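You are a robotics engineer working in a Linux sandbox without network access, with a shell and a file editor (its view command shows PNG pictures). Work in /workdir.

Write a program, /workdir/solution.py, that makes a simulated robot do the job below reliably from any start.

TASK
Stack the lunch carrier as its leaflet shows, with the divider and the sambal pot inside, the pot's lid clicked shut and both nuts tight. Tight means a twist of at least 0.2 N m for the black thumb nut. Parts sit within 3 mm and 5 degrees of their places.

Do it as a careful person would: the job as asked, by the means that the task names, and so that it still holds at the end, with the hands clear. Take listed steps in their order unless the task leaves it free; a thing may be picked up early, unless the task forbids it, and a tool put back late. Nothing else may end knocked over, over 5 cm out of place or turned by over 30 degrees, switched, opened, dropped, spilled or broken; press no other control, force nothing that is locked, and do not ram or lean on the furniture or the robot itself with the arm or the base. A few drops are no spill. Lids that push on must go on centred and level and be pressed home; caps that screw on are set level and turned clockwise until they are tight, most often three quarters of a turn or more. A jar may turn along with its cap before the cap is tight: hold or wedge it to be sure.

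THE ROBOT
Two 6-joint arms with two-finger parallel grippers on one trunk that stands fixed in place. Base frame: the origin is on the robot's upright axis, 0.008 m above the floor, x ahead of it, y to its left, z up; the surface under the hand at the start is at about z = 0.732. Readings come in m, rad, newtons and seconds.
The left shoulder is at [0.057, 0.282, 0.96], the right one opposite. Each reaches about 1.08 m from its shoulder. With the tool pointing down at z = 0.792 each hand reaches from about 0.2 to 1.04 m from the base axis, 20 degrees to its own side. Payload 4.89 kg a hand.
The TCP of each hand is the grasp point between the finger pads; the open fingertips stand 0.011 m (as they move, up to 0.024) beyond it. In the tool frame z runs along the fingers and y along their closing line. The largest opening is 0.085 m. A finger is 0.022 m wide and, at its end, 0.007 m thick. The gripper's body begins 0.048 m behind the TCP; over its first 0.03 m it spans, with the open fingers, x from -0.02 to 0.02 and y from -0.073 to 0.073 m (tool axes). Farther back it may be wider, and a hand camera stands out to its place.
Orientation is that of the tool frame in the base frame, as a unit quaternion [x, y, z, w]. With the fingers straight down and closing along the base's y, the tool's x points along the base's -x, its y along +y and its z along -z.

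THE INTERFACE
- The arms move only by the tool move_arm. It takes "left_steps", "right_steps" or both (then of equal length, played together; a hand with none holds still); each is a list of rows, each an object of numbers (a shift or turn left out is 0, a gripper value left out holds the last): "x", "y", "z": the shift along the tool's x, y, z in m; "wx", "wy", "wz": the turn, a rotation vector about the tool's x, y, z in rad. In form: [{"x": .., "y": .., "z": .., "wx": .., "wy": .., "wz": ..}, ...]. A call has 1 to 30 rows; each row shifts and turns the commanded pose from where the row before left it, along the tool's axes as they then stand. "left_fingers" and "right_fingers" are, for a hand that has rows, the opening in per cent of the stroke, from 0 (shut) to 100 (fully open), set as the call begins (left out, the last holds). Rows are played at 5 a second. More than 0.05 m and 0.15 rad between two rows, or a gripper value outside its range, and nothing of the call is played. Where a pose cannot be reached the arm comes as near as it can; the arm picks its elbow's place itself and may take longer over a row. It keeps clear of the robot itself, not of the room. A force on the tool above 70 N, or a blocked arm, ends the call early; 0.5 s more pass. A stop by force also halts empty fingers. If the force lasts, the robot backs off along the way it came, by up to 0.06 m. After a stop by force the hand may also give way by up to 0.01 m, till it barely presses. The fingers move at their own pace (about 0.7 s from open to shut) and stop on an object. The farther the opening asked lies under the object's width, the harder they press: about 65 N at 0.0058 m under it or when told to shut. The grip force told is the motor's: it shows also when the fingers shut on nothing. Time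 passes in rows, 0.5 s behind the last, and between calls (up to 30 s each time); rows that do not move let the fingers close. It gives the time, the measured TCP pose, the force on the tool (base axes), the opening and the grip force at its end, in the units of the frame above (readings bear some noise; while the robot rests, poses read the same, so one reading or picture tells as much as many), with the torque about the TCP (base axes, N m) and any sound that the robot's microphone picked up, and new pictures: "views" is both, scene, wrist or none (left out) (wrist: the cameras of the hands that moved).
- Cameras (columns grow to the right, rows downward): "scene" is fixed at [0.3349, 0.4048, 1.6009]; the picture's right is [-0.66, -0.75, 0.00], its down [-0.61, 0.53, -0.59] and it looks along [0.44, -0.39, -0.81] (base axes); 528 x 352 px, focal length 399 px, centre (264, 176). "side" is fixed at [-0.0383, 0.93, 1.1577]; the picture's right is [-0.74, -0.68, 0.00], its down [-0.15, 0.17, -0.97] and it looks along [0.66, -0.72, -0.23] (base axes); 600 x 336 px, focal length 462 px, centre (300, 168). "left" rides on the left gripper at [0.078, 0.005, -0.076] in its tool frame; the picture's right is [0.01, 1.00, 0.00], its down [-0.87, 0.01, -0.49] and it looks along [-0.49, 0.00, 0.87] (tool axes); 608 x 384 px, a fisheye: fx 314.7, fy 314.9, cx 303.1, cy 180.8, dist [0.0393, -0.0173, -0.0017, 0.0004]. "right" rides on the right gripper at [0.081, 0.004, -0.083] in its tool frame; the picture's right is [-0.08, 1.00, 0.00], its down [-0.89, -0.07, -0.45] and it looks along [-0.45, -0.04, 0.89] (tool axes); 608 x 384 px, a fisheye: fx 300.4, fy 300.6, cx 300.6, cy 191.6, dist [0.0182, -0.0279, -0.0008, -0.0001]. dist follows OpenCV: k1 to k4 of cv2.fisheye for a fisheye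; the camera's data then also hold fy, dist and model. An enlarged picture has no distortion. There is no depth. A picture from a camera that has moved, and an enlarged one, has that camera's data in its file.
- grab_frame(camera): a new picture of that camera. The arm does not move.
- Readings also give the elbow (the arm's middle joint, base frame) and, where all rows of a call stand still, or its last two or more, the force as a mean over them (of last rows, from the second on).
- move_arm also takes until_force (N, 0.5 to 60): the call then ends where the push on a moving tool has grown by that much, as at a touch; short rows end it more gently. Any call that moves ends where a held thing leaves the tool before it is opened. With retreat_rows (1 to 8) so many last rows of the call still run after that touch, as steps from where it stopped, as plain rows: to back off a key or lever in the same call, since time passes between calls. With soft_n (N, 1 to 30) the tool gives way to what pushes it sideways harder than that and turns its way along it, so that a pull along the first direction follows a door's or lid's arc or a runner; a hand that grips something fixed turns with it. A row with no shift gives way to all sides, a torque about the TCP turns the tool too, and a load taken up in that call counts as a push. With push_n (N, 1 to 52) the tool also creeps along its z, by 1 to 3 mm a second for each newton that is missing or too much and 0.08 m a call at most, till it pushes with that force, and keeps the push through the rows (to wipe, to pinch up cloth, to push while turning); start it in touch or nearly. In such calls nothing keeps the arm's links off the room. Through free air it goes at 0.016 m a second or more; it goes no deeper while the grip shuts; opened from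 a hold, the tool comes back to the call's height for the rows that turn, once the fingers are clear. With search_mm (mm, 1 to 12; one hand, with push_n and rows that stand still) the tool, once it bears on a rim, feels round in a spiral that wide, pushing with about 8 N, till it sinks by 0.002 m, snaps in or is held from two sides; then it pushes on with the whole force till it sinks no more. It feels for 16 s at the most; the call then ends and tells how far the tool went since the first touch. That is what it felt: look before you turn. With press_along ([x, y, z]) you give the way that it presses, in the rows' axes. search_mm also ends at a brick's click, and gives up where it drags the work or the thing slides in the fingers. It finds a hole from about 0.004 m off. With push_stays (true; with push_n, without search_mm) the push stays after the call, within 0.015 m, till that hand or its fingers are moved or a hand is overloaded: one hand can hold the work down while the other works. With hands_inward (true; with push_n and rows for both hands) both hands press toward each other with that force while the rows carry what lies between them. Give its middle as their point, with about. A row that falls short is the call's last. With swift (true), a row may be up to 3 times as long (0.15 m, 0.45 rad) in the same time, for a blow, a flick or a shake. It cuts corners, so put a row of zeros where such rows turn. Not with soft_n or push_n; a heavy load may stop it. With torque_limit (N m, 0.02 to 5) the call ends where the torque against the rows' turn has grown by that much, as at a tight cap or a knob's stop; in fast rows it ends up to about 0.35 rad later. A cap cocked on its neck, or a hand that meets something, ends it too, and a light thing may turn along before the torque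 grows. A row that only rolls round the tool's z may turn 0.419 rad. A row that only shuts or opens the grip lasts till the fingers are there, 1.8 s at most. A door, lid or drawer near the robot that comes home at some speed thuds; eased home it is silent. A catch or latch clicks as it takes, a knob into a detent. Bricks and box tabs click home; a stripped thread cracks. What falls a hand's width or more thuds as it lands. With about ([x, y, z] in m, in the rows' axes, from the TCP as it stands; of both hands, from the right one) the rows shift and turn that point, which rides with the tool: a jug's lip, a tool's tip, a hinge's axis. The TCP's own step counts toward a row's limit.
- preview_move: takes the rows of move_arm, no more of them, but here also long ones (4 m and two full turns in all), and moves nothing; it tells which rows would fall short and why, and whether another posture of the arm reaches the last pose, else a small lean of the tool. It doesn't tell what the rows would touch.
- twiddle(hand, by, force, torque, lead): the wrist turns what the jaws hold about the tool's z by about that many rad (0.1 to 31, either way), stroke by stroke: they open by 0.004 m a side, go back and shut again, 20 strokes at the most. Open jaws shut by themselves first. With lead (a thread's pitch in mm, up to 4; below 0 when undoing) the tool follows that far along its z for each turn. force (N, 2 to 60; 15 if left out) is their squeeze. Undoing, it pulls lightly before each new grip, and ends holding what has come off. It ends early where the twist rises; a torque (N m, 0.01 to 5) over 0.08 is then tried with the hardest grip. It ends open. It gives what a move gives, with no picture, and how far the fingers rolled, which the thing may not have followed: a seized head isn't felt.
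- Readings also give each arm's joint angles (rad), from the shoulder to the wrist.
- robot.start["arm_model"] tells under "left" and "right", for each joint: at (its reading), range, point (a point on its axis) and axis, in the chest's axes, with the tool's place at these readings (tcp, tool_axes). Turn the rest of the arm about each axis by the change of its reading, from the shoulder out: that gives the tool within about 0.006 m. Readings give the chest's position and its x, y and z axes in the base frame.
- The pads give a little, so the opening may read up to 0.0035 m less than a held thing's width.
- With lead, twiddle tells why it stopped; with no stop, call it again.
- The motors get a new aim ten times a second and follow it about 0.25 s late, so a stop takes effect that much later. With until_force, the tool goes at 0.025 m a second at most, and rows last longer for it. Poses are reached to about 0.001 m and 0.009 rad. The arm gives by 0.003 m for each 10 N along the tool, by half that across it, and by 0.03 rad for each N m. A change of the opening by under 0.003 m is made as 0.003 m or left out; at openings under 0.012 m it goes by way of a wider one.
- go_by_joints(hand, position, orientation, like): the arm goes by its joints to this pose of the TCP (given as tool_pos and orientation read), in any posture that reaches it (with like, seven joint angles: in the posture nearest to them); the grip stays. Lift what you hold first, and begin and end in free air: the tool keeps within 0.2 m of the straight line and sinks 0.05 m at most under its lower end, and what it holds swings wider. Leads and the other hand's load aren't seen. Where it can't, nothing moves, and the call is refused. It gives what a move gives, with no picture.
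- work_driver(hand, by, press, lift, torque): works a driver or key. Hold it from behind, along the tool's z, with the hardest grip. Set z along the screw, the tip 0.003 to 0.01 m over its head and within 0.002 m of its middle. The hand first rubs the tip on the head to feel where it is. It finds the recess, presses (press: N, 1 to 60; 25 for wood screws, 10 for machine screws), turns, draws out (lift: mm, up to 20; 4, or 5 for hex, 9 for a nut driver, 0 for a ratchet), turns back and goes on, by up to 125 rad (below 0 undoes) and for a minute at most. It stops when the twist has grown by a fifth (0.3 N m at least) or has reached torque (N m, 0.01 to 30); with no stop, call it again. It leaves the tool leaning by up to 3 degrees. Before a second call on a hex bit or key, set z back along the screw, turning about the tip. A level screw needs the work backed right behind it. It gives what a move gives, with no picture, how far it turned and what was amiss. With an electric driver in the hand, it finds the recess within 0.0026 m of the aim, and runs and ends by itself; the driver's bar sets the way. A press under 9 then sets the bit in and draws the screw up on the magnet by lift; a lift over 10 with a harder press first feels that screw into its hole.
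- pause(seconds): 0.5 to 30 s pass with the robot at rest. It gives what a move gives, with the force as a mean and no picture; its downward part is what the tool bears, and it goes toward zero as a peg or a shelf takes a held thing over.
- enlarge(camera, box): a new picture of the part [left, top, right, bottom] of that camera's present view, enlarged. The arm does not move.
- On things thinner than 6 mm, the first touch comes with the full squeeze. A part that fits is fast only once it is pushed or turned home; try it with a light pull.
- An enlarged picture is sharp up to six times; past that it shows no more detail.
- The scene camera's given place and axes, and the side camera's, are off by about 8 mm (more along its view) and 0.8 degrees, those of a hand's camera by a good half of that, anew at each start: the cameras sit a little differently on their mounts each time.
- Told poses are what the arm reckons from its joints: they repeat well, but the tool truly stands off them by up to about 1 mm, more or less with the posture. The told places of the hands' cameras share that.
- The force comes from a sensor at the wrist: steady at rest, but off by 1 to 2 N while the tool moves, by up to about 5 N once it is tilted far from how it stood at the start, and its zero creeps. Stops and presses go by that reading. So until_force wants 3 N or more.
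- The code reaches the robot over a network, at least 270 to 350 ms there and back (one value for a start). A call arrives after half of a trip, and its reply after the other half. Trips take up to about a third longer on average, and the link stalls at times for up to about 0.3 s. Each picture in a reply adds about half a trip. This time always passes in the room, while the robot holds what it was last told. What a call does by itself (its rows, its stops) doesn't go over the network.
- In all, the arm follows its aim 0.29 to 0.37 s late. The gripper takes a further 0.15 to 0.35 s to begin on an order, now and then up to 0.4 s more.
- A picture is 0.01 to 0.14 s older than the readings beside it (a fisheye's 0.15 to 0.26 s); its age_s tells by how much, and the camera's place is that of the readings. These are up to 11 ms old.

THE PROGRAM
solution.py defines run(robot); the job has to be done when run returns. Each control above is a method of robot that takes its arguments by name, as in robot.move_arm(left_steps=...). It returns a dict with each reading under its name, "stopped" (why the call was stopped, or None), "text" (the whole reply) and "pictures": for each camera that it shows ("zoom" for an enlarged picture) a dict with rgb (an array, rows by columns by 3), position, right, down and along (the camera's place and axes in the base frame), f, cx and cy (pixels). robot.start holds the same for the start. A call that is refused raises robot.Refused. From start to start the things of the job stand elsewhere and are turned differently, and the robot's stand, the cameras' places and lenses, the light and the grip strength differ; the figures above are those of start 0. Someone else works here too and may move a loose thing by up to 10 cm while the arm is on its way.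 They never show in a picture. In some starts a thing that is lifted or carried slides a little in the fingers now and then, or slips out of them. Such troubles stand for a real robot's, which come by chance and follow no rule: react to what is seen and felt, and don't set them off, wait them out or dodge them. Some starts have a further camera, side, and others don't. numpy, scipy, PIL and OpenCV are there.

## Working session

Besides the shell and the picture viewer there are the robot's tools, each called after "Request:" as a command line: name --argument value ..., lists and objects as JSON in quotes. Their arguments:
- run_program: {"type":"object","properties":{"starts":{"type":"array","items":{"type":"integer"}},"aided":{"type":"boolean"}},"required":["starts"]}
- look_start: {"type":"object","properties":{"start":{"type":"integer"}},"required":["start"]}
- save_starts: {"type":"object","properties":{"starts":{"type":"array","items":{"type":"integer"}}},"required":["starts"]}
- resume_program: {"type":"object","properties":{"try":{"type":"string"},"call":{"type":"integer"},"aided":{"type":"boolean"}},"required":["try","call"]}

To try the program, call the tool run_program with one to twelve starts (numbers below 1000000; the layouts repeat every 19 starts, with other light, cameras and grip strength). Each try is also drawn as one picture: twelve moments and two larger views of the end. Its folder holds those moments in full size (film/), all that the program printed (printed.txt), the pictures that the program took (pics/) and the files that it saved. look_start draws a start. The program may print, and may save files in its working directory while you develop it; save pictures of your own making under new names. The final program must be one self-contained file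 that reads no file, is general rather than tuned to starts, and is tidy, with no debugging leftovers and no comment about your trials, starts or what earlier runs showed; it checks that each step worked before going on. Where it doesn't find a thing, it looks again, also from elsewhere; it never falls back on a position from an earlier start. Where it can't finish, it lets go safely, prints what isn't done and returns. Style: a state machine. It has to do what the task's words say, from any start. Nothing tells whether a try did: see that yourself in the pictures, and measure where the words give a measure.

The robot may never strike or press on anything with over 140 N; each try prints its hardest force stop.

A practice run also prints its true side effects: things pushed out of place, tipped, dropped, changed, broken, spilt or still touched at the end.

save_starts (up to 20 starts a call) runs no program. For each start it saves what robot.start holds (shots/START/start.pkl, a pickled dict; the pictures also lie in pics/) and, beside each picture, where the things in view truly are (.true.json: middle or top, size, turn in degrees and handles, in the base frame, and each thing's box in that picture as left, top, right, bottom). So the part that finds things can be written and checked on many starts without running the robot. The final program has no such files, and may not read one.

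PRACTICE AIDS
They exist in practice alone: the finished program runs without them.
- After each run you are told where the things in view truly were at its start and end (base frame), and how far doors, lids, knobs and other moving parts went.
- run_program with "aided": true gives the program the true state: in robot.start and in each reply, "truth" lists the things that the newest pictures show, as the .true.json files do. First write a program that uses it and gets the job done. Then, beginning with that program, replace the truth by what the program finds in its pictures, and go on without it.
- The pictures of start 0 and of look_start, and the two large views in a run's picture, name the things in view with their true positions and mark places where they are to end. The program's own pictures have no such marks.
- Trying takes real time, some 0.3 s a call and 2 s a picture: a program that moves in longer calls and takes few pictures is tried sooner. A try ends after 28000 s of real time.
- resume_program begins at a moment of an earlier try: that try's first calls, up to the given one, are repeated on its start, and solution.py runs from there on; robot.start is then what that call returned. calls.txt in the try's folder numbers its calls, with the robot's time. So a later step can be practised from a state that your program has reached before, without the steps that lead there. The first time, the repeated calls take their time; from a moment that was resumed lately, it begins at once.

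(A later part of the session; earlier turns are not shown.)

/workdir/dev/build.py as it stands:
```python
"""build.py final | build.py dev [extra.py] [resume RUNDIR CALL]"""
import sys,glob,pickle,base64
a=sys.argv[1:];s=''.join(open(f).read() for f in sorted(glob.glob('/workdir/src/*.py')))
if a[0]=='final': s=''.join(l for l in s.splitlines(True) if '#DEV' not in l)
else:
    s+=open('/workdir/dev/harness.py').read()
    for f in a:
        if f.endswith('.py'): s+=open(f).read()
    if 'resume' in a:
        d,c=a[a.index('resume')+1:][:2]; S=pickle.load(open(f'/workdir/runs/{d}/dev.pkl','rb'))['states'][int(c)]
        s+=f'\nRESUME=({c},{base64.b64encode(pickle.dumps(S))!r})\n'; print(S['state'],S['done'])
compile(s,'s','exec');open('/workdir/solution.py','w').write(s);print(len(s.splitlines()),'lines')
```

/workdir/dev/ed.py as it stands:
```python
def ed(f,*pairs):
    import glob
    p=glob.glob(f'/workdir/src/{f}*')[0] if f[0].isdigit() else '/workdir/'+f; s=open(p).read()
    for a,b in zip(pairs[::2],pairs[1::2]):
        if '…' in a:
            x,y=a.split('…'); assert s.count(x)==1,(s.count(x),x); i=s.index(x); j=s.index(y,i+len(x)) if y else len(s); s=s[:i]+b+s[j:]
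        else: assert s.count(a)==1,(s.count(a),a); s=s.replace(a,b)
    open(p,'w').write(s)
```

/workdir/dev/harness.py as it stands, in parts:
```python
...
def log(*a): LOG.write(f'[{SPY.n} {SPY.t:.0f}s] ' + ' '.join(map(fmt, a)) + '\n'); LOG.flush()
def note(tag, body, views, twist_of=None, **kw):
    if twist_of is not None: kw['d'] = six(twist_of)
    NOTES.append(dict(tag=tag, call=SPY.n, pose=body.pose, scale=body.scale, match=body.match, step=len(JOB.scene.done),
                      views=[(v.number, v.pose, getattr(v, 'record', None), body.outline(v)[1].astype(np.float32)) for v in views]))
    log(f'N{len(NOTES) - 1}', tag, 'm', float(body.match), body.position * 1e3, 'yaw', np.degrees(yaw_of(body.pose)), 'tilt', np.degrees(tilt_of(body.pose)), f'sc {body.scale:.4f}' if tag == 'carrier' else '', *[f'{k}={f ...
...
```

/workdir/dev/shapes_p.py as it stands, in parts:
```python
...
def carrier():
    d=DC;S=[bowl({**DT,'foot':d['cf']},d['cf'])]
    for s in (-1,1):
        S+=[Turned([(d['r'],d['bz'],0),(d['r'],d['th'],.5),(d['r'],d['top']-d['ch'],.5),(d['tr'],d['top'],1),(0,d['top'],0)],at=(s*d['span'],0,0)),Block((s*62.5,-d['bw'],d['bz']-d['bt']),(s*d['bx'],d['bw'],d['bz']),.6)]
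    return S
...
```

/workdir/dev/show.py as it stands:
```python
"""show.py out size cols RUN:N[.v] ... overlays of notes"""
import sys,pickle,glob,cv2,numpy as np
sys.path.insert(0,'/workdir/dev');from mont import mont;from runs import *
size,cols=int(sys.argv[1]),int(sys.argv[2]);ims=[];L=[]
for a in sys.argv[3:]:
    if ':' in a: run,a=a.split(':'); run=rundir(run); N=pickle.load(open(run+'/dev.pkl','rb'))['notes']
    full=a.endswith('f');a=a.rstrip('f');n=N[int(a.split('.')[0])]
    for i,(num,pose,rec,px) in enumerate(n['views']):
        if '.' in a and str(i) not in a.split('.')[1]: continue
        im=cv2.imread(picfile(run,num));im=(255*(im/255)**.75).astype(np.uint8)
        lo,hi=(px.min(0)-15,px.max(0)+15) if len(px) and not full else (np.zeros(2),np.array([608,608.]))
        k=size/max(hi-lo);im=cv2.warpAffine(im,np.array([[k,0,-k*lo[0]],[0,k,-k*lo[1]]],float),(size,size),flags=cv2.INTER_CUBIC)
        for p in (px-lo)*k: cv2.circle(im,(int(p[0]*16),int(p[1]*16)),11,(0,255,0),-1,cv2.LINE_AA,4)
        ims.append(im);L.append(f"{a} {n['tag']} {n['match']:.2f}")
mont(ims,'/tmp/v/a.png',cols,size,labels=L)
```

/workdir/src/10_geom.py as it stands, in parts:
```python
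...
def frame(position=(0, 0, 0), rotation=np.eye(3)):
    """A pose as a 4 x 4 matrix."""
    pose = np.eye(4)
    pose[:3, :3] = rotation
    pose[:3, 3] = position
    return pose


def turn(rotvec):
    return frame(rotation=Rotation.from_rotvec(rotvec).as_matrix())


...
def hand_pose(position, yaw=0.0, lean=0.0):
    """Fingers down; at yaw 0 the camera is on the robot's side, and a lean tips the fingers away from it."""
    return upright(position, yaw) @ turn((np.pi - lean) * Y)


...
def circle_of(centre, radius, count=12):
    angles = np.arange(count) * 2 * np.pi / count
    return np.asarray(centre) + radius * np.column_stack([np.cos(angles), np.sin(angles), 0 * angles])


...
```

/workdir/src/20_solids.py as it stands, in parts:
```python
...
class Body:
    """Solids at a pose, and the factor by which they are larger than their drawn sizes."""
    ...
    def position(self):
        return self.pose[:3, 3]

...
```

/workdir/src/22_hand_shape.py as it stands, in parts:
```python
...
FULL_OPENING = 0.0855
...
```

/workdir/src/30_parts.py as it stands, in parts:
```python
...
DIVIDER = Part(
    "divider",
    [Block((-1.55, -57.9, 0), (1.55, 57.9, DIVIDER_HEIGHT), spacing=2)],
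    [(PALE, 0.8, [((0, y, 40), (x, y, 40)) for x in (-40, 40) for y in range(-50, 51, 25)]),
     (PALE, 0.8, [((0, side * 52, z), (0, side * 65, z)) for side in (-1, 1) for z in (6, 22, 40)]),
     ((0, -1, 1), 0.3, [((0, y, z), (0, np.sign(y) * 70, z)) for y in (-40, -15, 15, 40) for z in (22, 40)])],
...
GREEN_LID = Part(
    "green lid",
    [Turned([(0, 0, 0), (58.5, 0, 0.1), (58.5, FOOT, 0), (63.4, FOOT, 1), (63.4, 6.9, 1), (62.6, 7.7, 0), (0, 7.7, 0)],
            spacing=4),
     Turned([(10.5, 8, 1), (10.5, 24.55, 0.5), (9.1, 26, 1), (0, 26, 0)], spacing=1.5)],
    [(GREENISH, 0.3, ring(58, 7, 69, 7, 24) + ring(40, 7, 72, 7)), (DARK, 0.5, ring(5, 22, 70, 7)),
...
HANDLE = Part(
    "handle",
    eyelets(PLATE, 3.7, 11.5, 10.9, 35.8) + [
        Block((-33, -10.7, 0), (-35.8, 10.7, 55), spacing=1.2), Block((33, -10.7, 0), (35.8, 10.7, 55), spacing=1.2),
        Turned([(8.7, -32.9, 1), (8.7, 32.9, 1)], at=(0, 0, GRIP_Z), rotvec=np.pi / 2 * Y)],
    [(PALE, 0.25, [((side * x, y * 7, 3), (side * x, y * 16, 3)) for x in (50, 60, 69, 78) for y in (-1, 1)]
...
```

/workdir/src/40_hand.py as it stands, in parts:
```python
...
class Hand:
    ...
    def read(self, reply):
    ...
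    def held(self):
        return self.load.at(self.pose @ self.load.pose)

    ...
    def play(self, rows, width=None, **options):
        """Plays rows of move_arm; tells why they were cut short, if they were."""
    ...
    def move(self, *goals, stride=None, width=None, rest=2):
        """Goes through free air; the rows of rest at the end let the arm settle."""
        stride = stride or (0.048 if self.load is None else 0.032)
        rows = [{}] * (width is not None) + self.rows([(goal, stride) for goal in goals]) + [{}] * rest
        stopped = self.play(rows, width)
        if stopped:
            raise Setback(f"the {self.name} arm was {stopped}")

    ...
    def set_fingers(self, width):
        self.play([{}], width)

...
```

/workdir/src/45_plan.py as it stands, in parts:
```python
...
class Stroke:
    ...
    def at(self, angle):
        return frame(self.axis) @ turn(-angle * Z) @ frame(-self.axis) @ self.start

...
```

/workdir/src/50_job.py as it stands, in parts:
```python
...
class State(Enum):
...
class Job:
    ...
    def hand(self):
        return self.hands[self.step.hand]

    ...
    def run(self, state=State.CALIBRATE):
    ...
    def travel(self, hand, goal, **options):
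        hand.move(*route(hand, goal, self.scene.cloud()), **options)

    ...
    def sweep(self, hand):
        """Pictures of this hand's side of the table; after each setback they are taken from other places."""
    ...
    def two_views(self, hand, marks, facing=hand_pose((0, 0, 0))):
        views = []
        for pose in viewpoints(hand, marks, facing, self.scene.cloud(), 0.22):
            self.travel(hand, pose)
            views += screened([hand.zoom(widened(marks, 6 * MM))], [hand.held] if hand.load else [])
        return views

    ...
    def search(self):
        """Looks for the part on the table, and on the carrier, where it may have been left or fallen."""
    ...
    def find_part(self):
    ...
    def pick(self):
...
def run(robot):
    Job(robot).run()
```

```bash
cd /workdir && . dev/env; cat dev/mont.py dev/runs.py; python - <<'E'
import cv2,numpy as np,os
os.makedirs('/tmp/v',exist_ok=True)
I=[cv2.imread(f'runs/018_start24/pics/{n}_right.png') for n in (273,275,277,279)]
cv2.imwrite('/tmp/v/a.png',np.vstack([np.hstack(I[:2]),np.hstack(I[2:])]))
E
```

```text
import sys,cv2,numpy as np
def mont(ims,out,cols=3,w=500,h=None,labels=None):
    L=[]
    for i,im in enumerate(ims):
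        if isinstance(im,str): im=cv2.imread(im)
        if h is None: h=int(w*im.shape[0]/im.shape[1])
        s=min(w/im.shape[1],h/im.shape[0]); r=cv2.resize(im,None,fx=s,fy=s,interpolation=cv2.INTER_AREA if s<1 else cv2.INTER_CUBIC)[:h,:w]
        t=np.zeros((h,w,3),np.uint8); t[:r.shape[0],:r.shape[1]]=r
        if labels: cv2.putText(t,str(labels[i]),(3,14),0,0.5,(0,0,0),3);cv2.putText(t,str(labels[i]),(3,14),0,0.5,(0,255,255),1)
        L.append(t)
    while len(L)%cols: L.append(np.zeros_like(L[0]))
    cv2.imwrite(out,np.vstack([np.hstack(L[i:i+cols]) for i in range(0,len(L),cols)]))
if __name__=='__main__':
    mont(sys.argv[4:],sys.argv[1],int(sys.argv[2]),int(sys.argv[3]),labels=[a.split('/')[-1] for a in sys.argv[4:]])
import glob,pickle,json,cv2,os
def rundir(r): return glob.glob(f'/workdir/runs/{int(r.split("_")[0]):03d}_*start{r.split("_")[1]}')[0] if '_' in r else glob.glob(f'/workdir/runs/{int(r):03d}_*')[0]
def picfile(run,num):
    calls=[int(l.split()[0]) for l in open(run+'/calls.txt') if l.split()[-1] in('enlarge','grab_frame')]
    files=sorted((f for f in glob.glob(run+'/pics/*.png') if '/000_' not in f),key=lambda f:int(os.path.basename(f).split('_')[0]))
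    return files[calls.index(num)-len(calls)]
def devdata(run): return pickle.load(open(run+'/dev.pkl','rb'))
```

View /tmp/v/a.png

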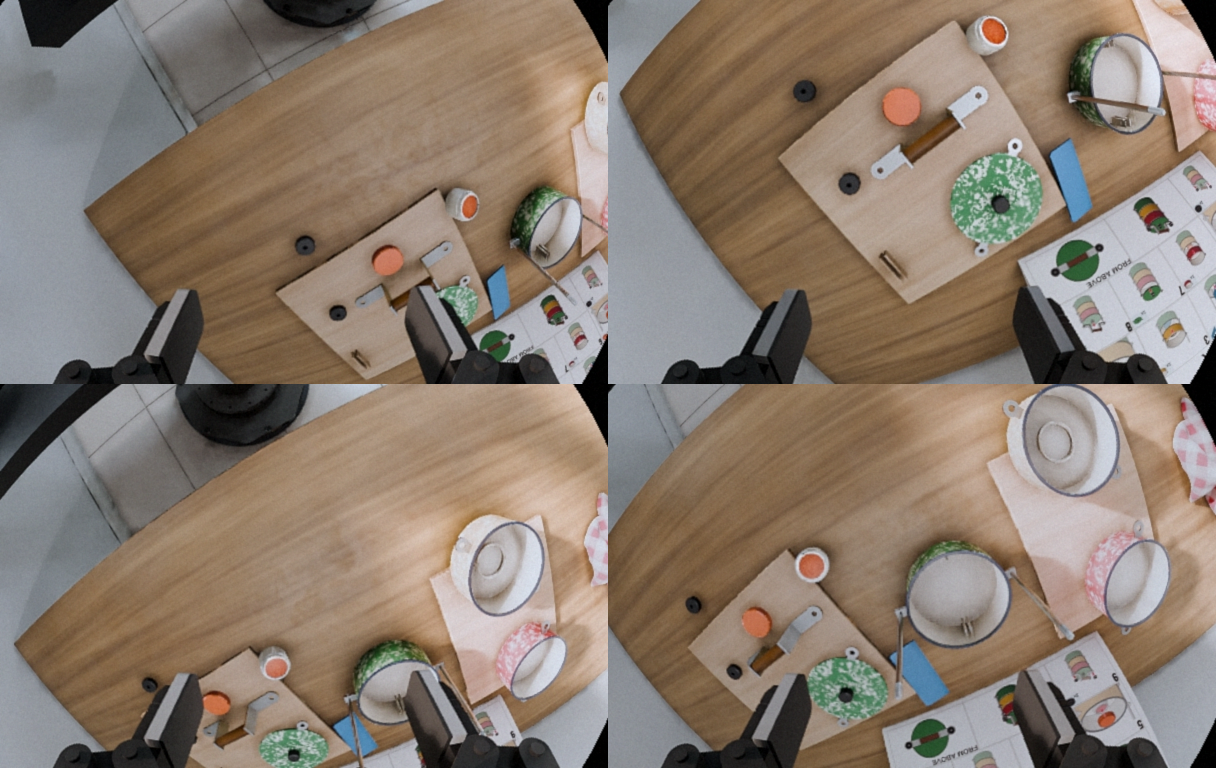

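```bash
cd /workdir && . dev/env; python - <<'E'
from ed import ed
ed('50','NUDGE = 0.12 ','NUDGE = 0.08 ')
ed('30','TIGHT = {0.7: 1, 0.42: 5, 0.25: 36} ','TIGHT = {0.6: 1, 0.42: 6, 0.25: 50} ')
E
cat > dev/x_drop.py <<'E'

def EXPERIMENT(job, state):
    global STOP
    STOP = lambda j, s: s is State.FIND_PART
    try: job.run(state)
    except StopIteration: pass
    STOP = None
    sc = job.scene; rng = np.random.default_rng(int(SPY.start['left_tool_pos'][0] * 1e5)); D = []
    def truth(): return SPY.grab_frame(camera='scene')['truth']
    NAMES = {'divider': 'blue divider', 'handle': 'carrying handle', 'thumb nut': 'nut'}
    steps = [s for s in sc.to_do if s.action == 'fit']
    spots = {'right': [(0.52, -0.3), (0.5, -0.17), (0.5, -0.05), (0.5, 0.08), (0.46, -0.24), (0.47, -0.1), (0.47, 0.02)], 'left': [(0.52, 0.36), (0.5, 0.2)]}
    for k, step in enumerate(steps):
        if step.part is GREEN_LID: continue
        sc.to_do = steps[k:] + [steps[5]]
        try:
            job.find_part(); job.pick()
            h = job.hand; x, y = spots[step.hand].pop(0)
            lean = rng.uniform(1.1, 2.0) if step.part.is_round else rng.uniform(0.6, 1.5)
            z = sc.table + 0.14 + 0.07 * lean
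            job.travel(h, hand_pose((x, y, 1.02)), rest=0)
            P = hand_pose((x, y, z), rng.uniform(-.3, .3), lean)
            if step.part in (DIVIDER, HANDLE): P = hand_pose((x, y, sc.table + 0.1), rng.uniform(-1.5, 1.5)) @ turn(rng.choice([-1, 1]) * rng.uniform(0.3, 0.7) * X)
            h.move(P); at = h.held.position.copy()
            h.play([{}] * 6, FULL_OPENING); h.load = None
            h.move(hand_pose((x, y, 1.02)), rest=0)
            T = [t for t in truth() if NAMES.get(step.part.name, step.part.name) in t['name']]
            t = min(T, key=lambda t: np.linalg.norm(np.array(t['centre'][:2]) - at[:2]))
            log('DROP', step.part.name, lean, at, t)
            c = np.array(t['centre'])
            if c[2] < 0.7 or np.linalg.norm(c[:2] - at[:2]) > 0.25: continue
            r = max(t['size']) / 2 + 0.012
            V = job.two_views(h, np.vstack([circle_of(c + dz * Z, r) for dz in (-r / 3, r / 3)]))
            note('fallen', Body(step.part.solids, frame(c), sc.carrier.scale), V)
            D.append((len(NOTES) - 1, step.part.name, t))
        except (Setback, SPY.Refused, ValueError) as e:
            log('SETBACK', e); job.hand.load = None; job.hand.set_fingers(FULL_OPENING)
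    for h in job.hands.values():
        note('sweep', sc.carrier, job.sweep(h)); D.append((len(NOTES) - 1, h.name, truth()))
    pickle.dump(D, open('drops.pkl', 'wb'))
E
python dev/build.py dev dev/x_drop.py
```

```text
1964 lines
```

Request:
run_program --starts '[25,27,28,29,33]' --aided true

```text
start 25: the program ran to its end; ended at 437 s after 222 calls; force stops 0; side effects: tin nut1 on the floor; tin red was dropped, not set down; picture: runs/019_start25/film.png
truly, at the start (base frame, m): green tin middle [0.784, -0.062, 0.843], turned 167.0 degrees; blue divider middle [0.712, -0.476, 0.782], turned 69.0 degrees; yellow tin middle [0.657, 0.189, 0.79], turned -71.0 degrees; sambal pot middle [0.606, -0.127, 0.765], turned 60.0 degrees; red tin middle [0.865, 0.164, 0.79], turned -87.0 degrees; green lid middle [0.75, -0.32, 0.773], turned 12.0 degrees; carrying handle middle [0.65, -0.279, 0.788], turned 61.0 degrees; orange lid middle [0.564, -0.267, 0.766], turned 67.0 degrees; black thumb nut middle [0.55, -0.315, 0.768], turned -165.0 degrees; black thumb nut middle [0.53, -0.419, 0.768], turned -153.0 degrees; lid board middle [0.682, -0.342, 0.762], turned -103.0 degrees; tin board middle [0.796, 0.164, 0.755], turned -101.0 degrees; lunch carrier leaflet middle [1.016, -0.126, 0.882], turned -102.0 degrees
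truly, at the end (base frame, m): green tin middle [0.784, -0.062, 0.843], turned 167.0 degrees; blue divider middle [0.504, -0.269, 0.751], turned -20.0 degrees; yellow tin middle [0.598, 0.385, 0.779], turned -15.0 degrees; sambal pot middle [0.81, -0.175, 0.765], turned -1.0 degrees; red tin middle [0.554, 0.115, 0.779], turned 114.0 degrees; green lid middle [0.75, -0.32, 0.773], turned 12.0 degrees; carrying handle middle [0.48, 0.075, 0.795], turned 47.0 degrees; orange lid middle [0.49, -0.061, 0.756], turned 154.0 degrees; black thumb nut middle [0.389, -0.402, 0.757], turned -97.0 degrees; black thumb nut middle [1.036, -0.528, 0.017], turned 51.0 degrees; tin board middle [0.796, 0.164, 0.755], turned -101.0 degrees; lunch carrier leaflet middle [1.016, -0.126, 0.882], turned -102.0 degrees; lid board middle [0.682, -0.342, 0.762], turned -103.0 degrees

start 27: the program ran to its end; ended at 437 s after 220 calls; force stops 0; side effects: sambal pot on the floor; tin red was dropped, not set down; picture: runs/019_start27/film.png
truly, at the start (base frame, m): green tin middle [0.727, 0.029, 0.832], turned 25.0 degrees; blue divider middle [0.813, -0.262, 0.775], turned 95.0 degrees; yellow tin middle [0.706, 0.33, 0.783], turned 172.0 degrees; sambal pot middle [0.578, 0.06, 0.759], turned 151.0 degrees; red tin middle [0.509, 0.284, 0.783], turned 134.0 degrees; green lid middle [0.805, -0.166, 0.766], turned 13.0 degrees; carrying handle middle [0.669, -0.167, 0.781], turned 102.0 degrees; orange lid middle [0.621, -0.237, 0.76], turned 49.0 degrees; black thumb nut middle [0.68, -0.273, 0.761], turned -13.0 degrees; black thumb nut middle [0.599, -0.29, 0.752], turned -6.0 degrees; lid board middle [0.739, -0.199, 0.756], turned -74.0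 degrees; tin board middle [0.628, 0.297, 0.75], turned -82.0 degrees
truly, at the end (base frame, m):

start 28: the program ran to its end; ended at 419 s after 218 calls; force stops 2, the hardest at 312 N; side effects: sambal pot on the floor; sambal pot was dropped, not set down; tin yellow was dropped, not set down; tin red was dropped, not set down; picture: runs/019_start28/film.png
truly, at the start (base frame, m): green tin middle [0.73, 0.043, 0.835], turned -173.0 degrees; blue divider middle [0.828, -0.292, 0.771], turned 92.0 degrees; yellow tin middle [0.763, 0.371, 0.778], turned 98.0 degrees; sambal pot middle [0.534, 0.145, 0.754], turned -87.0 degrees; red tin middle [0.555, 0.342, 0.778], turned -168.0 degrees; green lid middle [0.777, -0.161, 0.762], turned 1.0 degrees; carrying handle middle [0.656, -0.176, 0.778], turned -72.0 degrees; orange lid middle [0.579, -0.237, 0.754], turned 36.0 degrees; black thumb nut middle [0.556, -0.335, 0.745], turned 25.0 degrees; black thumb nut middle [0.523, -0.281, 0.745], turned 112.0 degrees; lid board middle [0.71, -0.22, 0.75], turned -72.0 degrees; tin board middle [0.681, 0.372, 0.742], turned -76.0 degrees
truly, at the end (base frame, m): green tin middle [0.73, 0.043, 0.835], turned -173.0 degrees; blue divider middle [0.479, -0.299, 0.739], turned -136.0 degrees; yellow tin middle [0.544, 0.561, 0.769], turned -129.0 degrees; sambal pot middle [0.662, -0.257, 0.02], turned 131.0 degrees; red tin middle [0.574, 0.018, 0.768], turned 25.0 degrees; green lid middle [0.777, -0.161, 0.762], turned 1.0 degrees; carrying handle middle [0.509, 0.14, 0.749], turned -2.0 degrees; orange lid middle [0.399, -0.08, 0.744], turned 60.0 degrees; black thumb nut middle [0.503, -0.103, 0.745], turned -139.0 degrees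; black thumb nut middle [0.1, -0.175, 0.054], turned -54.0 degrees; lid board middle [0.71, -0.22, 0.75], turned -72.0 degrees; lunch carrier leaflet middle [0.967, 0.081, 0.87], turned -87.0 degrees; tin board middle [0.681, 0.372, 0.742], turned -76.0 degrees; checked tea towel middle [0.685, 0.623, 0.761], its own corners [[0.656, 0.705, 0.738], [0.771, 0.683, 0.738], [0.684, 0.558, 0.738], [0.555, 0.635, 0.738]], 21% lying open

start 29: the program ran to its end; ended at 411 s after 208 calls; force stops 0; side effects: none; picture: runs/019_start29/film.png
truly, at the start (base frame, m): green tin middle [0.748, -0.045, 0.826], turned 53.0 degrees; blue divider middle [0.917, -0.368, 0.77], turned 81.0 degrees; yellow tin middle [0.853, 0.222, 0.777], turned -147.0 degrees; sambal pot middle [0.652, -0.139, 0.755], turned 109.0 degrees; red tin middle [0.665, 0.284, 0.777], turned -151.0 degrees; green lid middle [0.92, -0.25, 0.762], turned 40.0 degrees; carrying handle middle [0.805, -0.264, 0.776], turned -114.0 degrees; orange lid middle [0.758, -0.257, 0.756], turned 118.0 degrees; black thumb nut middle [0.68, -0.318, 0.748], turned 74.0 degrees; black thumb nut middle [0.793, -0.359, 0.757], turned -91.0 degrees; tin board middle [0.762, 0.212, 0.746], turned -87.0 degrees; lid board middle [0.846, -0.292, 0.752], turned -85.0 degrees; checked tea towel middle [0.725, 0.528, 0.763], its own corners [[0.689, 0.596, 0.742], [0.804, 0.603, 0.742], [0.734, 0.467, 0.742], [0.592, 0.486, 0.742]], 21% lying open
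truly, at the end (base frame, m):

start 33: the program ran to its end; ended at 425 s after 214 calls; force stops 0; side effects: sambal pot on the floor; tin nut1 was dropped, not set down; picture: runs/019_start33/film.png
truly, at the start (base frame, m): green tin middle [0.611, 0.052, 0.824], turned -78.0 degrees; blue divider middle [0.742, -0.351, 0.765], turned 108.0 degrees; yellow tin middle [0.528, 0.276, 0.773], turned -30.0 degrees; sambal pot middle [0.504, -0.024, 0.75], turned 107.0 degrees; red tin middle [0.681, 0.305, 0.773], turned -98.0 degrees; green lid middle [0.773, -0.201, 0.757], turned -143.0 degrees; carrying handle middle [0.648, -0.197, 0.771], turned 102.0 degrees; orange lid middle [0.577, -0.179, 0.75], turned 29.0 degrees; black thumb nut middle [0.625, -0.312, 0.752], turned -82.0 degrees; black thumb nut middle [0.486, -0.266, 0.742], turned -45.0 degrees; lid board middle [0.687, -0.256, 0.746], turned -90.0 degrees; tin board middle [0.6, 0.306, 0.74], turned -81.0 degrees
truly, at the end (base frame, m): green tin middle [0.612, 0.052, 0.824], turned -79.0 degrees; blue divider middle [0.525, -0.288, 0.741], turned -180.0 degrees; yellow tin middle [0.435, 0.246, 0.77], turned 11.0 degrees; sambal pot middle [0.055, -0.249, 0.015], turned 12.0 degrees; red tin middle [0.629, 0.325, 0.773], turned -97.0 degrees; green lid middle [0.773, -0.201, 0.757], turned -143.0 degrees; carrying handle middle [0.491, 0.139, 0.746], turned -177.0 degrees; orange lid middle [0.401, -0.043, 0.741], turned 26.0 degrees; black thumb nut middle [0.541, 0.053, 0.745], turned -147.0 degrees; black thumb nut middle [0.482, -0.244, 0.747], turned -87.0 degrees; lunch carrier leaflet middle [0.928, 0.054, 0.867], turned -85.0 degrees; checked tea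 towel middle [0.625, 0.582, 0.757], its own corners [[0.596, 0.653, 0.736], [0.711, 0.649, 0.736], [0.628, 0.521, 0.736], [0.489, 0.553, 0.736]], 21% lying open; lid board middle [0.687, -0.256, 0.746], turned -90.0 degrees; tin board middle [0.6, 0.306, 0.74], turned -81.0 degrees
```

```bash
cd /workdir && grep -n -B3 -A2 "stopped" runs/019_start28/log.txt | grep -v "until_force" | cut -c1-330 | head -30; grep -h "DROP" runs/019_start*/log.txt | sed "s/'size.*'yaw/'yaw/; s/{'name[^,]*,//" | cut -c1-170
```

```text
172-[193 374s] N29 load m 0.88 [ 524.14 -279.99  782.61] yaw 0.00 tilt 0.07  d=[ 0.23 -0.15  0.17  0.24  1.24 -0.04]
173-[194 378s]    . move_arm {'right_steps': 9} [ 470.4 -100.4 1021. ] F[-0.7, 0.4, 0.9] T[-0.04, -0.09, -0.01] o27.7 g76.7 
174-[195 383s]    . move_arm {'right_steps': 16} [ 471.6  -99.9 1000.8] F[-0.7, -3.1, -1.2] T[-0.06, -0.18, 0.43] o27.7 g76.9 
175:[196 385s]    . move_arm {'right_steps': 6, 'right_fingers': 100.0} [ 479.9 -105.5 1030. ] F[35.8, 2.7, 28.3] T[-1.71, 3.07, 0.72] o82.9 g0.2 {'stopped': 'stopped in row 3 (right hand): the force on the tool passed its limit at 312 N (the readings are from after the stop); the commanded pose is now the measured one', 'heard'
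176:[197 386s]    . move_arm {'right_steps': 13} [ 490.7 -106.2 1053. ] F[40.3, -4.8, 29.1] T[-0.94, 3.09, 1.58] o82.9 g0.1 {'stopped': 'stopped in row 1 (right hand): the force on the tool passed its limit at 104 N (the readings are from after the stop); the commanded pose is now the measured one', 'stops so far': '2, the harde
177:[197 386s] SETBACK the right arm was stopped in row 1 (right hand): the force on the tool passed its limit at 104 N (the readings are from after the stop); the commanded pose is now the measured one
178-[198 388s]    . move_arm {'right_steps': 1, 'right_fingers': 100.0} [ 501.2  -99.4 1046.9] F[34.3, 24.2, 43.6] T[-1.07, 4.61, -1.56] o84.8 g0.0 {'stops so far': '2, the hardest at 312 N'}
179-[199 392s]    . move_arm {'right_steps': 14} [ 439.9 -347.1 1049.6] F[-0.7, 0.4, 0.2] T[-0.05, -0.09, 0.0] o85.1 g0.0 {'stops so far': '2, the hardest at 312 N'}
[60 129s] DROP divider 1.21 [ 0.56 -0.29  0.81]  'centre': [0.504, -0.269, 0.751], 'yaw': -19.0, 'tilt': 90, 'foot_top_z': [0.75, 0.753]}
[81 172s] DROP yellow tin 1.36 [0.58 0.3  0.97]  'centre': [0.598, 0.385, 0.779], 'yaw': -15.0, 'tilt': 0, 'foot_top_z': [0.75, 0.809]}
[103 212s] DROP sambal pot 1.78 [ 0.53 -0.17  1.02]  'centre': [0.81, -0.175, 0.765], 'yaw': -1.0, 'tilt': 0, 'foot_top_z': [0.75, 0.781]}
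[120 246s] DROP orange lid 1.85 [ 0.53 -0.04  1.03]  'centre': [0.49, -0.061, 0.756], 'yaw': 154.0, 'tilt': 180, 'foot_top_z': [0.75, 0.762]}
[141 291s] DROP red tin 1.33 [0.55 0.13 0.97]  'centre': [0.586, 0.118, 0.785], 'yaw': 118.0, 'tilt': 6, 'foot_top_z': [0.745, 0.826]}
[162 333s] DROP handle 0.75 [0.48 0.1  0.8 ]  'centre': [0.48, 0.075, 0.795], 'yaw': 47.0, 'tilt': 13, 'foot_top_z': [0.749, 0.841]}
[182 369s] DROP thumb nut 1.35 [ 0.49 -0.24  0.98]  'centre': [0.53, -0.419, 0.768], 'yaw': -153.0, 'tilt': 0, 'foot_top_z': [0.76, 0.775]}
[202 406s] DROP thumb nut 1.38 [ 0.5  -0.1   0.98]  'centre': [0.389, -0.402, 0.757], 'yaw': -97.0, 'tilt': 0, 'foot_top_z': [0.75, 0.765]}
[60 132s] DROP divider 0.71 [ 0.51 -0.27  0.8 ]  'centre': [0.526, -0.296, 0.746], 'yaw': -85.0, 'tilt': 90, 'foot_top_z': [0.745, 0.748]}
[81 174s] DROP yellow tin 0.96 [0.58 0.41 0.92]  'centre': [0.486, 0.424, 0.778], 'yaw': 71.0, 'tilt': 6, 'foot_top_z': [0.74, 0.816]}
[103 216s] DROP sambal pot 1.75 [ 0.54 -0.16  1.01]  'centre': [-0.118, -0.408, 0.019], 'yaw': -88.0, 'tilt': 180, 'foot_top_z': [0.005, 0.034]}
[120 250s] DROP orange lid 1.77 [ 0.53 -0.05  1.01]  'centre': [0.398, -0.043, 0.75], 'yaw': 32.0, 'tilt': 0, 'foot_top_z': [0.745, 0.756]}
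[141 289s] DROP red tin 0.62 [0.52 0.26 0.88]  'centre': [0.504, 0.239, 0.783], 'yaw': -110.0, 'tilt': 0, 'foot_top_z': [0.755, 0.81]}
[162 332s] DROP handle 1.15 [0.52 0.09 0.79]  'centre': [0.477, 0.101, 0.755], 'yaw': 123.0, 'tilt': 91, 'foot_top_z': [0.744, 0.767]}
[60 127s] DROP divider 1.48 [ 0.48 -0.3   0.8 ]  'centre': [0.479, -0.299, 0.739], 'yaw': -136.0, 'tilt': 90, 'foot_top_z': [0.738, 0.741]}
[81 168s] DROP yellow tin 0.72 [0.57 0.41 0.88]  'centre': [0.544, 0.561, 0.769], 'yaw': -129.0, 'tilt': 1, 'foot_top_z': [0.736, 0.802]}
[103 210s] DROP sambal pot 1.51 [ 0.53 -0.17  0.98]  'centre': [0.662, -0.257, 0.02], 'yaw': 131.0, 'tilt': 90, 'foot_top_z': [-0.012, 0.051]}
[120 242s] DROP orange lid 1.89 [ 0.52 -0.04  1.02]  'centre': [0.399, -0.08, 0.744], 'yaw': 60.0, 'tilt': 0, 'foot_top_z': [0.737, 0.75]}
[141 280s] DROP red tin 1.11 [0.54 0.28 0.93]  'centre': [0.574, 0.018, 0.768], 'yaw': 25.0, 'tilt': 0, 'foot_top_z': [0.737, 0.799]}
[158 314s] DROP handle 1.39 [0.5  0.11 0.78]  'centre': [0.509, 0.14, 0.749], 'yaw': -2.0, 'tilt': 91, 'foot_top_z': [0.737, 0.762]}
[178 352s] DROP thumb nut 1.46 [ 0.49 -0.25  0.98]  'centre': [0.525, -0.279, 0.745], 'yaw': 115.0, 'tilt': 0, 'foot_top_z': [0.737, 0.753]}
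[60 131s] DROP divider 0.84 [ 0.5  -0.27  0.8 ]  'centre': [0.513, -0.277, 0.742], 'yaw': 29.0, 'tilt': 90, 'foot_top_z': [0.741, 0.744]}
[81 173s] DROP yellow tin 1.04 [0.58 0.31 0.92]  'centre': [0.539, 0.46, 0.768], 'yaw': -164.0, 'tilt': 0, 'foot_top_z': [0.741, 0.794]}
[60 133s] DROP divider 1.36 [ 0.5  -0.3   0.78]  'centre': [0.525, -0.288, 0.741], 'yaw': -180.0, 'tilt': 78, 'foot_top_z': [0.735, 0.748]}
[81 173s] DROP yellow tin 0.84 [0.58 0.4  0.89]  'centre': [0.435, 0.246, 0.77], 'yaw': 11.0, 'tilt': 8, 'foot_top_z': [0.731, 0.809]}
[103 217s] DROP sambal pot 1.72 [ 0.53 -0.16  1.  ]  'centre': [0.057, -0.248, 0.015], 'yaw': 37.0, 'tilt': 92, 'foot_top_z': [-0.007, 0.037]}
[120 250s] DROP orange lid 1.98 [ 0.53 -0.05  1.02]  'centre': [0.401, -0.043, 0.741], 'yaw': 26.0, 'tilt': 0, 'foot_top_z': [0.735, 0.746]}
[150 313s] DROP handle 0.75 [0.52 0.11 0.79]  'centre': [0.491, 0.139, 0.746], 'yaw': -177.0, 'tilt': 91, 'foot_top_z': [0.734, 0.757]}
[170 351s] DROP thumb nut 1.87 [ 0.49 -0.24  1.01]  'centre': [0.482, -0.244, 0.747], 'yaw': -87.0, 'tilt': 90, 'foot_top_z': [0.73, 0.765]}
[190 388s] DROP thumb nut 1.30 [ 0.5  -0.1   0.96]  'centre': [0.482, -0.244, 0.747], 'yaw': -87.0, 'tilt': 90, 'foot_top_z': [0.73, 0.765]}
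```

```bash
cd /workdir && grep -H "SETBACK" runs/019_start*/log.txt | cut -c1-200; echo; sed -n '/DROP yellow/,$p' runs/019_start29/log.txt | cut -c1-210 | head -40
```

```text
runs/019_start27/log.txt:[182 371s] SETBACK min() iterable argument is empty
runs/019_start27/log.txt:[199 404s] SETBACK min() iterable argument is empty
runs/019_start28/log.txt:[197 386s] SETBACK the right arm was stopped in row 1 (right hand): the force on the tool passed its limit at 104 N (the readings are from after the stop); the commanded pose 
runs/019_start29/log.txt:[100 204s] SETBACK the sambal pot isn't in the fingers as it should be
runs/019_start29/log.txt:[118 242s] SETBACK min() iterable argument is empty
runs/019_start29/log.txt:[136 279s] SETBACK min() iterable argument is empty
runs/019_start29/log.txt:[154 317s] SETBACK min() iterable argument is empty
runs/019_start29/log.txt:[166 338s] SETBACK the fingers missed the thumb nut
runs/019_start29/log.txt:[187 378s] SETBACK min() iterable argument is empty
runs/019_start33/log.txt:[132 273s] SETBACK the red tin has been moved

[81 173s] DROP yellow tin 1.04 [0.58 0.31 0.92] {'name': 'yellow tin', 'centre': [0.539, 0.46, 0.768], 'size': [0.156, 0.118, 0.054], 'yaw': -164.0, 'tilt': 0, 'foot_top_z': [0.741, 0.794]}
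[82 176s]    . move_arm {'left_steps': 6} [551.7 359.2 869.7] F[-0.4, 0.3, 1.2] T[-0.04, -0.05, 0.01] o85.1 g0.0 
[84 178s]    . move_arm {'left_steps': 5} [544.  459.9 887. ] F[0.2, -0.2, 0.8] T[0.04, 0.02, 0.01] o85.1 g0.0 
[85 178s] N8 fallen m 0.00 [539. 460. 768.] yaw 0.00 tilt 0.00 
[86 181s]    . move_arm {'left_steps': 5} [ 439.9  459.5 1049.5] F[-0.1, -0.5, 0.1] T[0.08, -0.01, 0.0] o85.1 g0.1 
[87 183s]    . move_arm {'right_steps': 1, 'right_fingers': 63.34} [ 439.6 -339.8 1050.5] F[-0.1, 0.3, -0.1] T[-0.02, -0.01, -0.02] o54.1 g0.0 
[88 186s]    . move_arm {'right_steps': 9} [ 660.2 -197.6  876.9] F[-0.3, 0.0, -0.3] T[-0.01, -0.02, -0.01] o54.1 g0.1 
[90 188s]    . move_arm {'right_steps': 5} [659.  -81.7 876.8] F[0.2, -0.1, -0.4] T[0.04, 0.02, 0.01] o54.1 g0.1 
[91 188s] N9 part m 0.85 [ 652.29 -138.55  741.31] yaw 0.35 tilt 0.00  likeness=0.75
[92 192s]    . move_arm {'right_steps': 6} [ 652.3 -139.1  819.7] F[-0.1, -0.3, -0.1] T[0.1, 0.01, 0.0] o54.1 g0.0 
[93 192s] N10 near m 0.86 [ 652.35 -138.66  741.22] yaw 0.35 tilt 0.00  cost=0.00 moved=[ 0.06 -0.11 -0.08]
[94 195s]    . move_arm {'right_steps': 9, 'until_force': 4.0} [ 652.2 -138.8  775.6] F[0.5, 0.0, 0.5] T[0.02, 0.09, 0.0] o54.1 g0.0 
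[95 197s]    . move_arm {'right_steps': 1, 'right_fingers': 48.63} [ 652.2 -138.9  775.7] F[0.4, 0.1, 0.4] T[0.01, 0.08, 0.01] o41.3 g0.0 
[96 199s]    . move_arm {'right_steps': 1, 'right_fingers': 44.16} [ 652.2 -138.9  775.7] F[0.3, -0.7, 0.3] T[0.1, 0.07, 0.0] o38.9 g1.1 
[97 200s]    . move_arm {'right_steps': 1, 'right_fingers': 48.63} [ 652.2 -138.9  775.7] F[0.2, -0.2, 0.2] T[0.05, 0.06, 0.01] o41.6 g0.1 
[98 202s]    . move_arm {'right_steps': 1, 'right_fingers': 43.69} [ 652.2 -138.9  775.8] F[-0.2, -0.2, 0.4] T[0.04, 0.0, 0.0] o38.3 g2.6 
[99 204s]    . move_arm {'right_steps': 7} [ 652.2 -139.   820.2] F[-0.1, 0.0, -0.3] T[0.02, 0.0, 0.01] o37.6 g0.0 
[100 204s] N11 load m 0.09 [ 652.42 -139.05  785.61] yaw 0.35 tilt 0.13  d=[-0.07 -0.36  0.01 -2.31 -0.08  0.01]
[100 204s] SETBACK the sambal pot isn't in the fingers as it should be
[101 207s]    . move_arm {'right_steps': 1, 'right_fingers': 100.0} [ 652.2 -138.9  820.1] F[0.0, -0.2, -0.2] T[0.04, 0.01, 0.02] o85.1 g0.2 
[102 209s]    . move_arm {'right_steps': 1, 'right_fingers': 66.49} [ 652.2 -139.   820.1] F[0.0, -0.2, -0.2] T[0.05, 0.02, 0.01] o57.1 g0.1 
[103 213s]    . move_arm {'right_steps': 13} [ 767.1 -199.6  878.4] F[-0.2, -0.1, 0.2] T[0.03, -0.02, -0.01] o57.1 g0.1 
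[105 216s]    . move_arm {'right_steps': 5} [ 766.3 -314.6  878.3] F[-0.3, 0.3, 0.1] T[-0.02, -0.02, 0.01] o57.1 g0.1 
[106 216s] N12 part m 0.95 [ 758.44 -256.82  750.89] yaw 0.01 tilt 0.00  likeness=0.92
[107 219s]    . move_arm {'right_steps': 4} [ 758.8 -256.2  821.1] F[-0.6, 0.0, 0.3] T[0.0, -0.07, 0.03] o57.1 g0.1 
[108 219s] N13 near m 0.84 [ 758.39 -256.86  750.64] yaw 0.01 tilt 0.00  cost=0.00 moved=[-0.05 -0.05 -0.25]
[109 222s]    . move_arm {'right_steps': 10, 'until_force': 4.0} [ 757.9 -257.   776.4] F[0.2, 0.1, 0.0] T[0.01, 0.0, 0.0] o57.1 g0.0 
[110 224s]    . move_arm {'right_steps': 1, 'right_fingers': 51.79} [ 757.9 -257.   776.6] F[0.4, 0.3, 0.3] T[-0.02, 0.03, 0.01] o43.9 g0.0 
[111 225s]    . move_arm {'right_steps': 1, 'right_fingers': 45.08} [ 757.9 -257.   776.6] F[0.0, 0.3, 0.5] T[-0.01, -0.02, 0.01] o40.3 g17.3 
[112 228s]    . move_arm {'right_steps': 7} [ 758.1 -257.1  821.5] F[0.3, 0.4, 0.0] T[-0.05, 0.06, -0.02] o40.3 g17.3 
[113 228s] N14 load m 0.89 [ 758.35 -256.96  795.29] yaw 0.01 tilt 0.16  d=[ 0.17 -0.1   0.25 -1.42  2.41  0.  ]
[114 232s]    . move_arm {'right_steps': 13} [ 499.3 -169.8 1018.9] F[0.2, 0.2, -0.3] T[0.01, 0.04, -0.01] o40.3 g17.1 
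[115 236s]    . move_arm {'right_steps': 16} [ 500.7 -168.8 1012.3] F[0.3, -0.6, -1.3] T[0.1, -0.16, 0.14] o40.3 g17.4 
[116 239s]    . move_arm {'right_steps': 6, 'right_fingers': 100.0} [ 501.2 -168.1 1012.2] F[0.0, -0.7, -0.6] T[0.11, -0.09, 0.14] o84.8 g0.1 {'heard': 'thud'}
[117 242s]    . move_arm {'right_steps': 13} [ 500.2 -170.  1019.9] F[-0.1, -0.1, 0.0] T[0.05, -0.01, -0.01] o84.8 g0.1 
[118 242s] SETBACK min() iterable argument is empty
[119 244s]    . move_arm {'right_steps': 1, 'right_fingers': 100.0} [ 500.1 -170.1 1020. ] F[-0.5, 0.1, 0.0] T[0.03, -0.06, -0.01] o84.8 g0.1 
[120 246s]    . move_arm {'right_steps': 4} [ 440.3 -339.7 1050.4] F[-0.3, 0.4, 0.4] T[-0.06, -0.05, 0.0] o84.8 g0.1 
[121 248s]    . move_arm {'left_steps': 1, 'left_fingers': 21.56} [ 440.2  459.5 1049.7] F[0.1, 0.2, 0.3] T[-0.02, 0.02, 0.02] o18.8 g0.0 
[122 251s]    . move_arm {'left_steps': 9} [676.6 392.7 889.1] F[0.0, 0.0, 0.6] T[0.02, 0.0, 0.0] o18.8 g0.0 
```

```bash
cd /workdir && . dev/env; python - <<'E'
import glob,re,pickle
for f in sorted(glob.glob('runs/01[4-9]_*/log.txt')):
    L=open(f).read().split('\n')
    for i,l in enumerate(L):
        m=re.search(r"'right_fingers': ([\d.]+)\}.*F(\[.*?\]) T.* o([\d.]+) g([\d.]+)",l)
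        if m and 36<float(m[3])<46 and 1.2<float(m[4])<12 and 'fingers' not in L[i+1]:
            n=re.search(r"F(\[.*?\]) T.* o([\d.]+) g([\d.]+)",L[i+1])
            print(f[5:-8],'asked %.1f'%(float(m[1])*.85),m[2],m[3],m[4],'->',n.groups() if n else '',L[i+2].split('d=')[-1][:50])
d=pickle.load(open('runs/019_start29/dev.pkl','rb'))
for k in sorted(d['truth']):
    if 90<k<125:
        print(k,[(t['centre'],t['tilt'],t['size']) for t in d['truth'][k] if 'pot' in t['name']])
E
grep -A22 -e "--- 99$" runs/019_start29/text.txt | cut -c1-200 | head -8; python dev/show.py 400 3 19_29:10f 19_29:11f
```

```text
014_start0 asked 38.5 [-0.2, 0.7, 0.6] 39.6 3.7 -> ('[-0.3, 0.6, -0.5]', '39.6', '4.1') [-0.36  0.22  0.66 -3.41  3.32  0.55]
014_start11 asked 42.3 [-0.1, 0.3, -0.1] 43.2 2.3 -> ('[0.1, 0.1, -1.4]', '43.2', '2.3') [-0.37  0.69  0.52 -2.23  1.69  0.01]
014_start18 asked 42.9 [0.5, 0.1, 1.3] 44.1 2.6 -> ('[0.0, -0.4, 0.4]', '44.1', '2.6') [-0.51  0.45  0.15 -0.26  5.72 -0.79]
014_start3 asked 40.2 [0.1, -0.3, 0.8] 41.3 4.1 -> ('[0.4, -0.6, -0.6]', '41.3', '4.7') [-0.75  0.46  0.52 -0.03  2.34 -0.2 ]
014_start8 asked 38.4 [0.3, -0.2, 0.5] 39.3 2.9 -> ('[-0.2, -0.3, -0.5]', '39.3', '3.0') [-0.62  0.23  0.72  0.51  4.91  0.06]
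017_start19 asked 38.9 [-0.3, -0.2, -0.2] 40.0 2.3 -> ('[-0.5, 0.4, -0.6]', '40.0', '2.2') [-0.36 -0.61  0.58 -1.16  4.94 -0.01]
017_start24 asked 43.1 [1.2, 1.7, 2.0] 44.1 3.6 -> ('[1.4, 2.3, -1.0]', '44.1', '4.3') [-0.5   0.38  0.57 -1.94  2.95 -0.01]
017_start26 asked 43.5 [0.1, -0.9, 1.9] 43.9 3.8 -> ('[1.5, -0.1, -0.6]', '43.9', '3.5') [-0.44 -0.08  0.44  0.27  2.81  0.  ]
017_start36 asked 42.9 [0.7, 1.3, 0.9] 44.0 2.7 -> ('[0.2, 1.6, 0.4]', '44.0', '3.7') [-0.41  0.03  0.34 -0.45  5.62 -0.  ]
017_start37 asked 43.2 [-0.2, 0.0, 0.9] 43.6 3.2 -> ('[0.2, 0.5, -0.4]', '43.6', '3.4') [-0.48 -0.18  0.6   1.58  5.45 -0.22]
018_start20 asked 39.3 [-0.6, -0.6, 0.6] 40.3 3.0 -> ('[-0.3, -0.1, -0.6]', '40.3', '2.8') [-0.01 -0.95  0.24 -0.68  3.6   0.02]
018_start21 asked 41.6 [0.3, 1.0, 0.5] 43.2 3.6 -> ('[0.2, 0.5, -0.4]', '43.2', '3.3') [-0.05 -0.22  0.41 -0.55  4.79 -0.  ]
018_start22 asked 40.7 [0.1, -0.3, 0.0] 41.2 3.6 -> ('[0.1, 0.0, -1.0]', '41.2', '3.4') [-0.44  0.57  0.47 -0.47  4.29  0.  ]
018_start23 asked 41.9 [0.0, -0.4, 1.0] 42.8 3.2 -> ('[-0.4, -0.9, -0.9]', '42.8', '3.1') [-0.15 -0.16  0.26 -1.03  2.61 -0.01]
018_start30 asked 42.5 [-0.6, 0.0, 0.5] 43.2 3.0 -> ('[-0.2, 0.9, 0.2]', '43.2', '3.0') [-0.41 -0.15  0.55  1.58  6.5   0.01]
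018_start32 asked 39.4 [0.2, -0.2, -0.5] 40.3 5.0 -> ('[-0.8, 0.2, -0.6]', '40.3', '4.7') [-0.23 -0.14  0.48  1.9   4.28  0.  ]
019_start25 asked 41.4 [0.4, 0.6, 0.1] 42.0 3.0 -> ('[0.2, 0.4, -0.9]', '42.0', '2.8') [-0.36 -0.13  0.48 -0.82  2.    0.01]
019_start27 asked 38.3 [0.6, -0.2, 0.5] 39.2 3.0 -> ('[1.2, 0.1, -0.1]', '39.2', '2.9') [-0.22  1.56  0.71  3.81  3.66  0.  ]
019_start28 asked 43.1 [-0.5, -0.3, 0.3] 44.0 3.2 -> ('[-1.0, 0.1, -0.9]', '44.0', '2.9') [-0.25 -0.24  0.61  0.77  1.74 -0.  ]
019_start29 asked 37.1 [-0.2, -0.2, 0.4] 38.3 2.6 -> ('[-0.1, 0.0, -0.3]', '37.6', '0.0') [-0.07 -0.36  0.01 -2.31 -0.08  0.01]
019_start33 asked 39.2 [0.1, -0.5, 1.4] 39.9 3.4 -> ('[-0.3, -0.6, -0.3]', '39.9', '3.1') [-0.58  0.06  0.36 -2.54  3.18  0.  ]
91 [([0.652, -0.139, 0.755], 0, [0.039, 0.039, 0.029])]
92 [([0.652, -0.139, 0.755], 0, [0.039, 0.039, 0.029])]
93 [([0.652, -0.139, 0.755], 0, [0.039, 0.039, 0.029])]
94 [([0.652, -0.139, 0.755], 0, [0.039, 0.039, 0.029])]
95 [([0.652, -0.139, 0.755], 0, [0.039, 0.039, 0.029])]
96 [([0.652, -0.139, 0.755], 0, [0.039, 0.039, 0.029])]
97 [([0.652, -0.139, 0.755], 0, [0.039, 0.039, 0.029])]
98 [([0.652, -0.139, 0.755], 0, [0.039, 0.039, 0.029])]
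99 [([0.658, -0.127, 0.755], 0, [0.039, 0.039, 0.029])]
100 [([0.658, -0.127, 0.755], 0, [0.039, 0.039, 0.029])]
101 [([0.658, -0.127, 0.755], 0, [0.039, 0.039, 0.029])]
102 [([0.658, -0.127, 0.755], 0, [0.039, 0.039, 0.029])]
103 [([0.658, -0.127, 0.755], 0, [0.039, 0.039, 0.029])]
104 [([0.658, -0.127, 0.755], 0, [0.039, 0.039, 0.029])]
105 [([0.658, -0.127, 0.755], 0, [0.039, 0.039, 0.029])]
106 [([0.658, -0.127, 0.755], 0, [0.039, 0.039, 0.029])]
107 [([0.658, -0.127, 0.755], 0, [0.039, 0.039, 0.029])]
108 [([0.658, -0.127, 0.755], 0, [0.039, 0.039, 0.029])]
109 [([0.658, -0.127, 0.755], 0, [0.039, 0.039, 0.029])]
110 [([0.658, -0.127, 0.755], 0, [0.039, 0.039, 0.029])]
111 [([0.658, -0.127, 0.755], 0, [0.039, 0.039, 0.029])]
112 [([0.658, -0.127, 0.755], 0, [0.039, 0.039, 0.029])]
113 [([0.658, -0.127, 0.755], 0, [0.039, 0.039, 0.029])]
114 [([0.658, -0.127, 0.755], 0, [0.039, 0.039, 0.029])]
115 [([0.658, -0.127, 0.755], 0, [0.039, 0.039, 0.029])]
--- 99
time: 204.4
left_tool_pos: [0.4401, 0.4596, 1.0497]
left_orientation: [0.001, 1.0, 0.001, -0.001]
left_force: [-0.3, 0.5, 0.5]
left_mean force: [-0.23, 0.45, 0.38]
left_wrist_torque: [-0.06, -0.05, 0.01]
left_opening: 0.0851
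```

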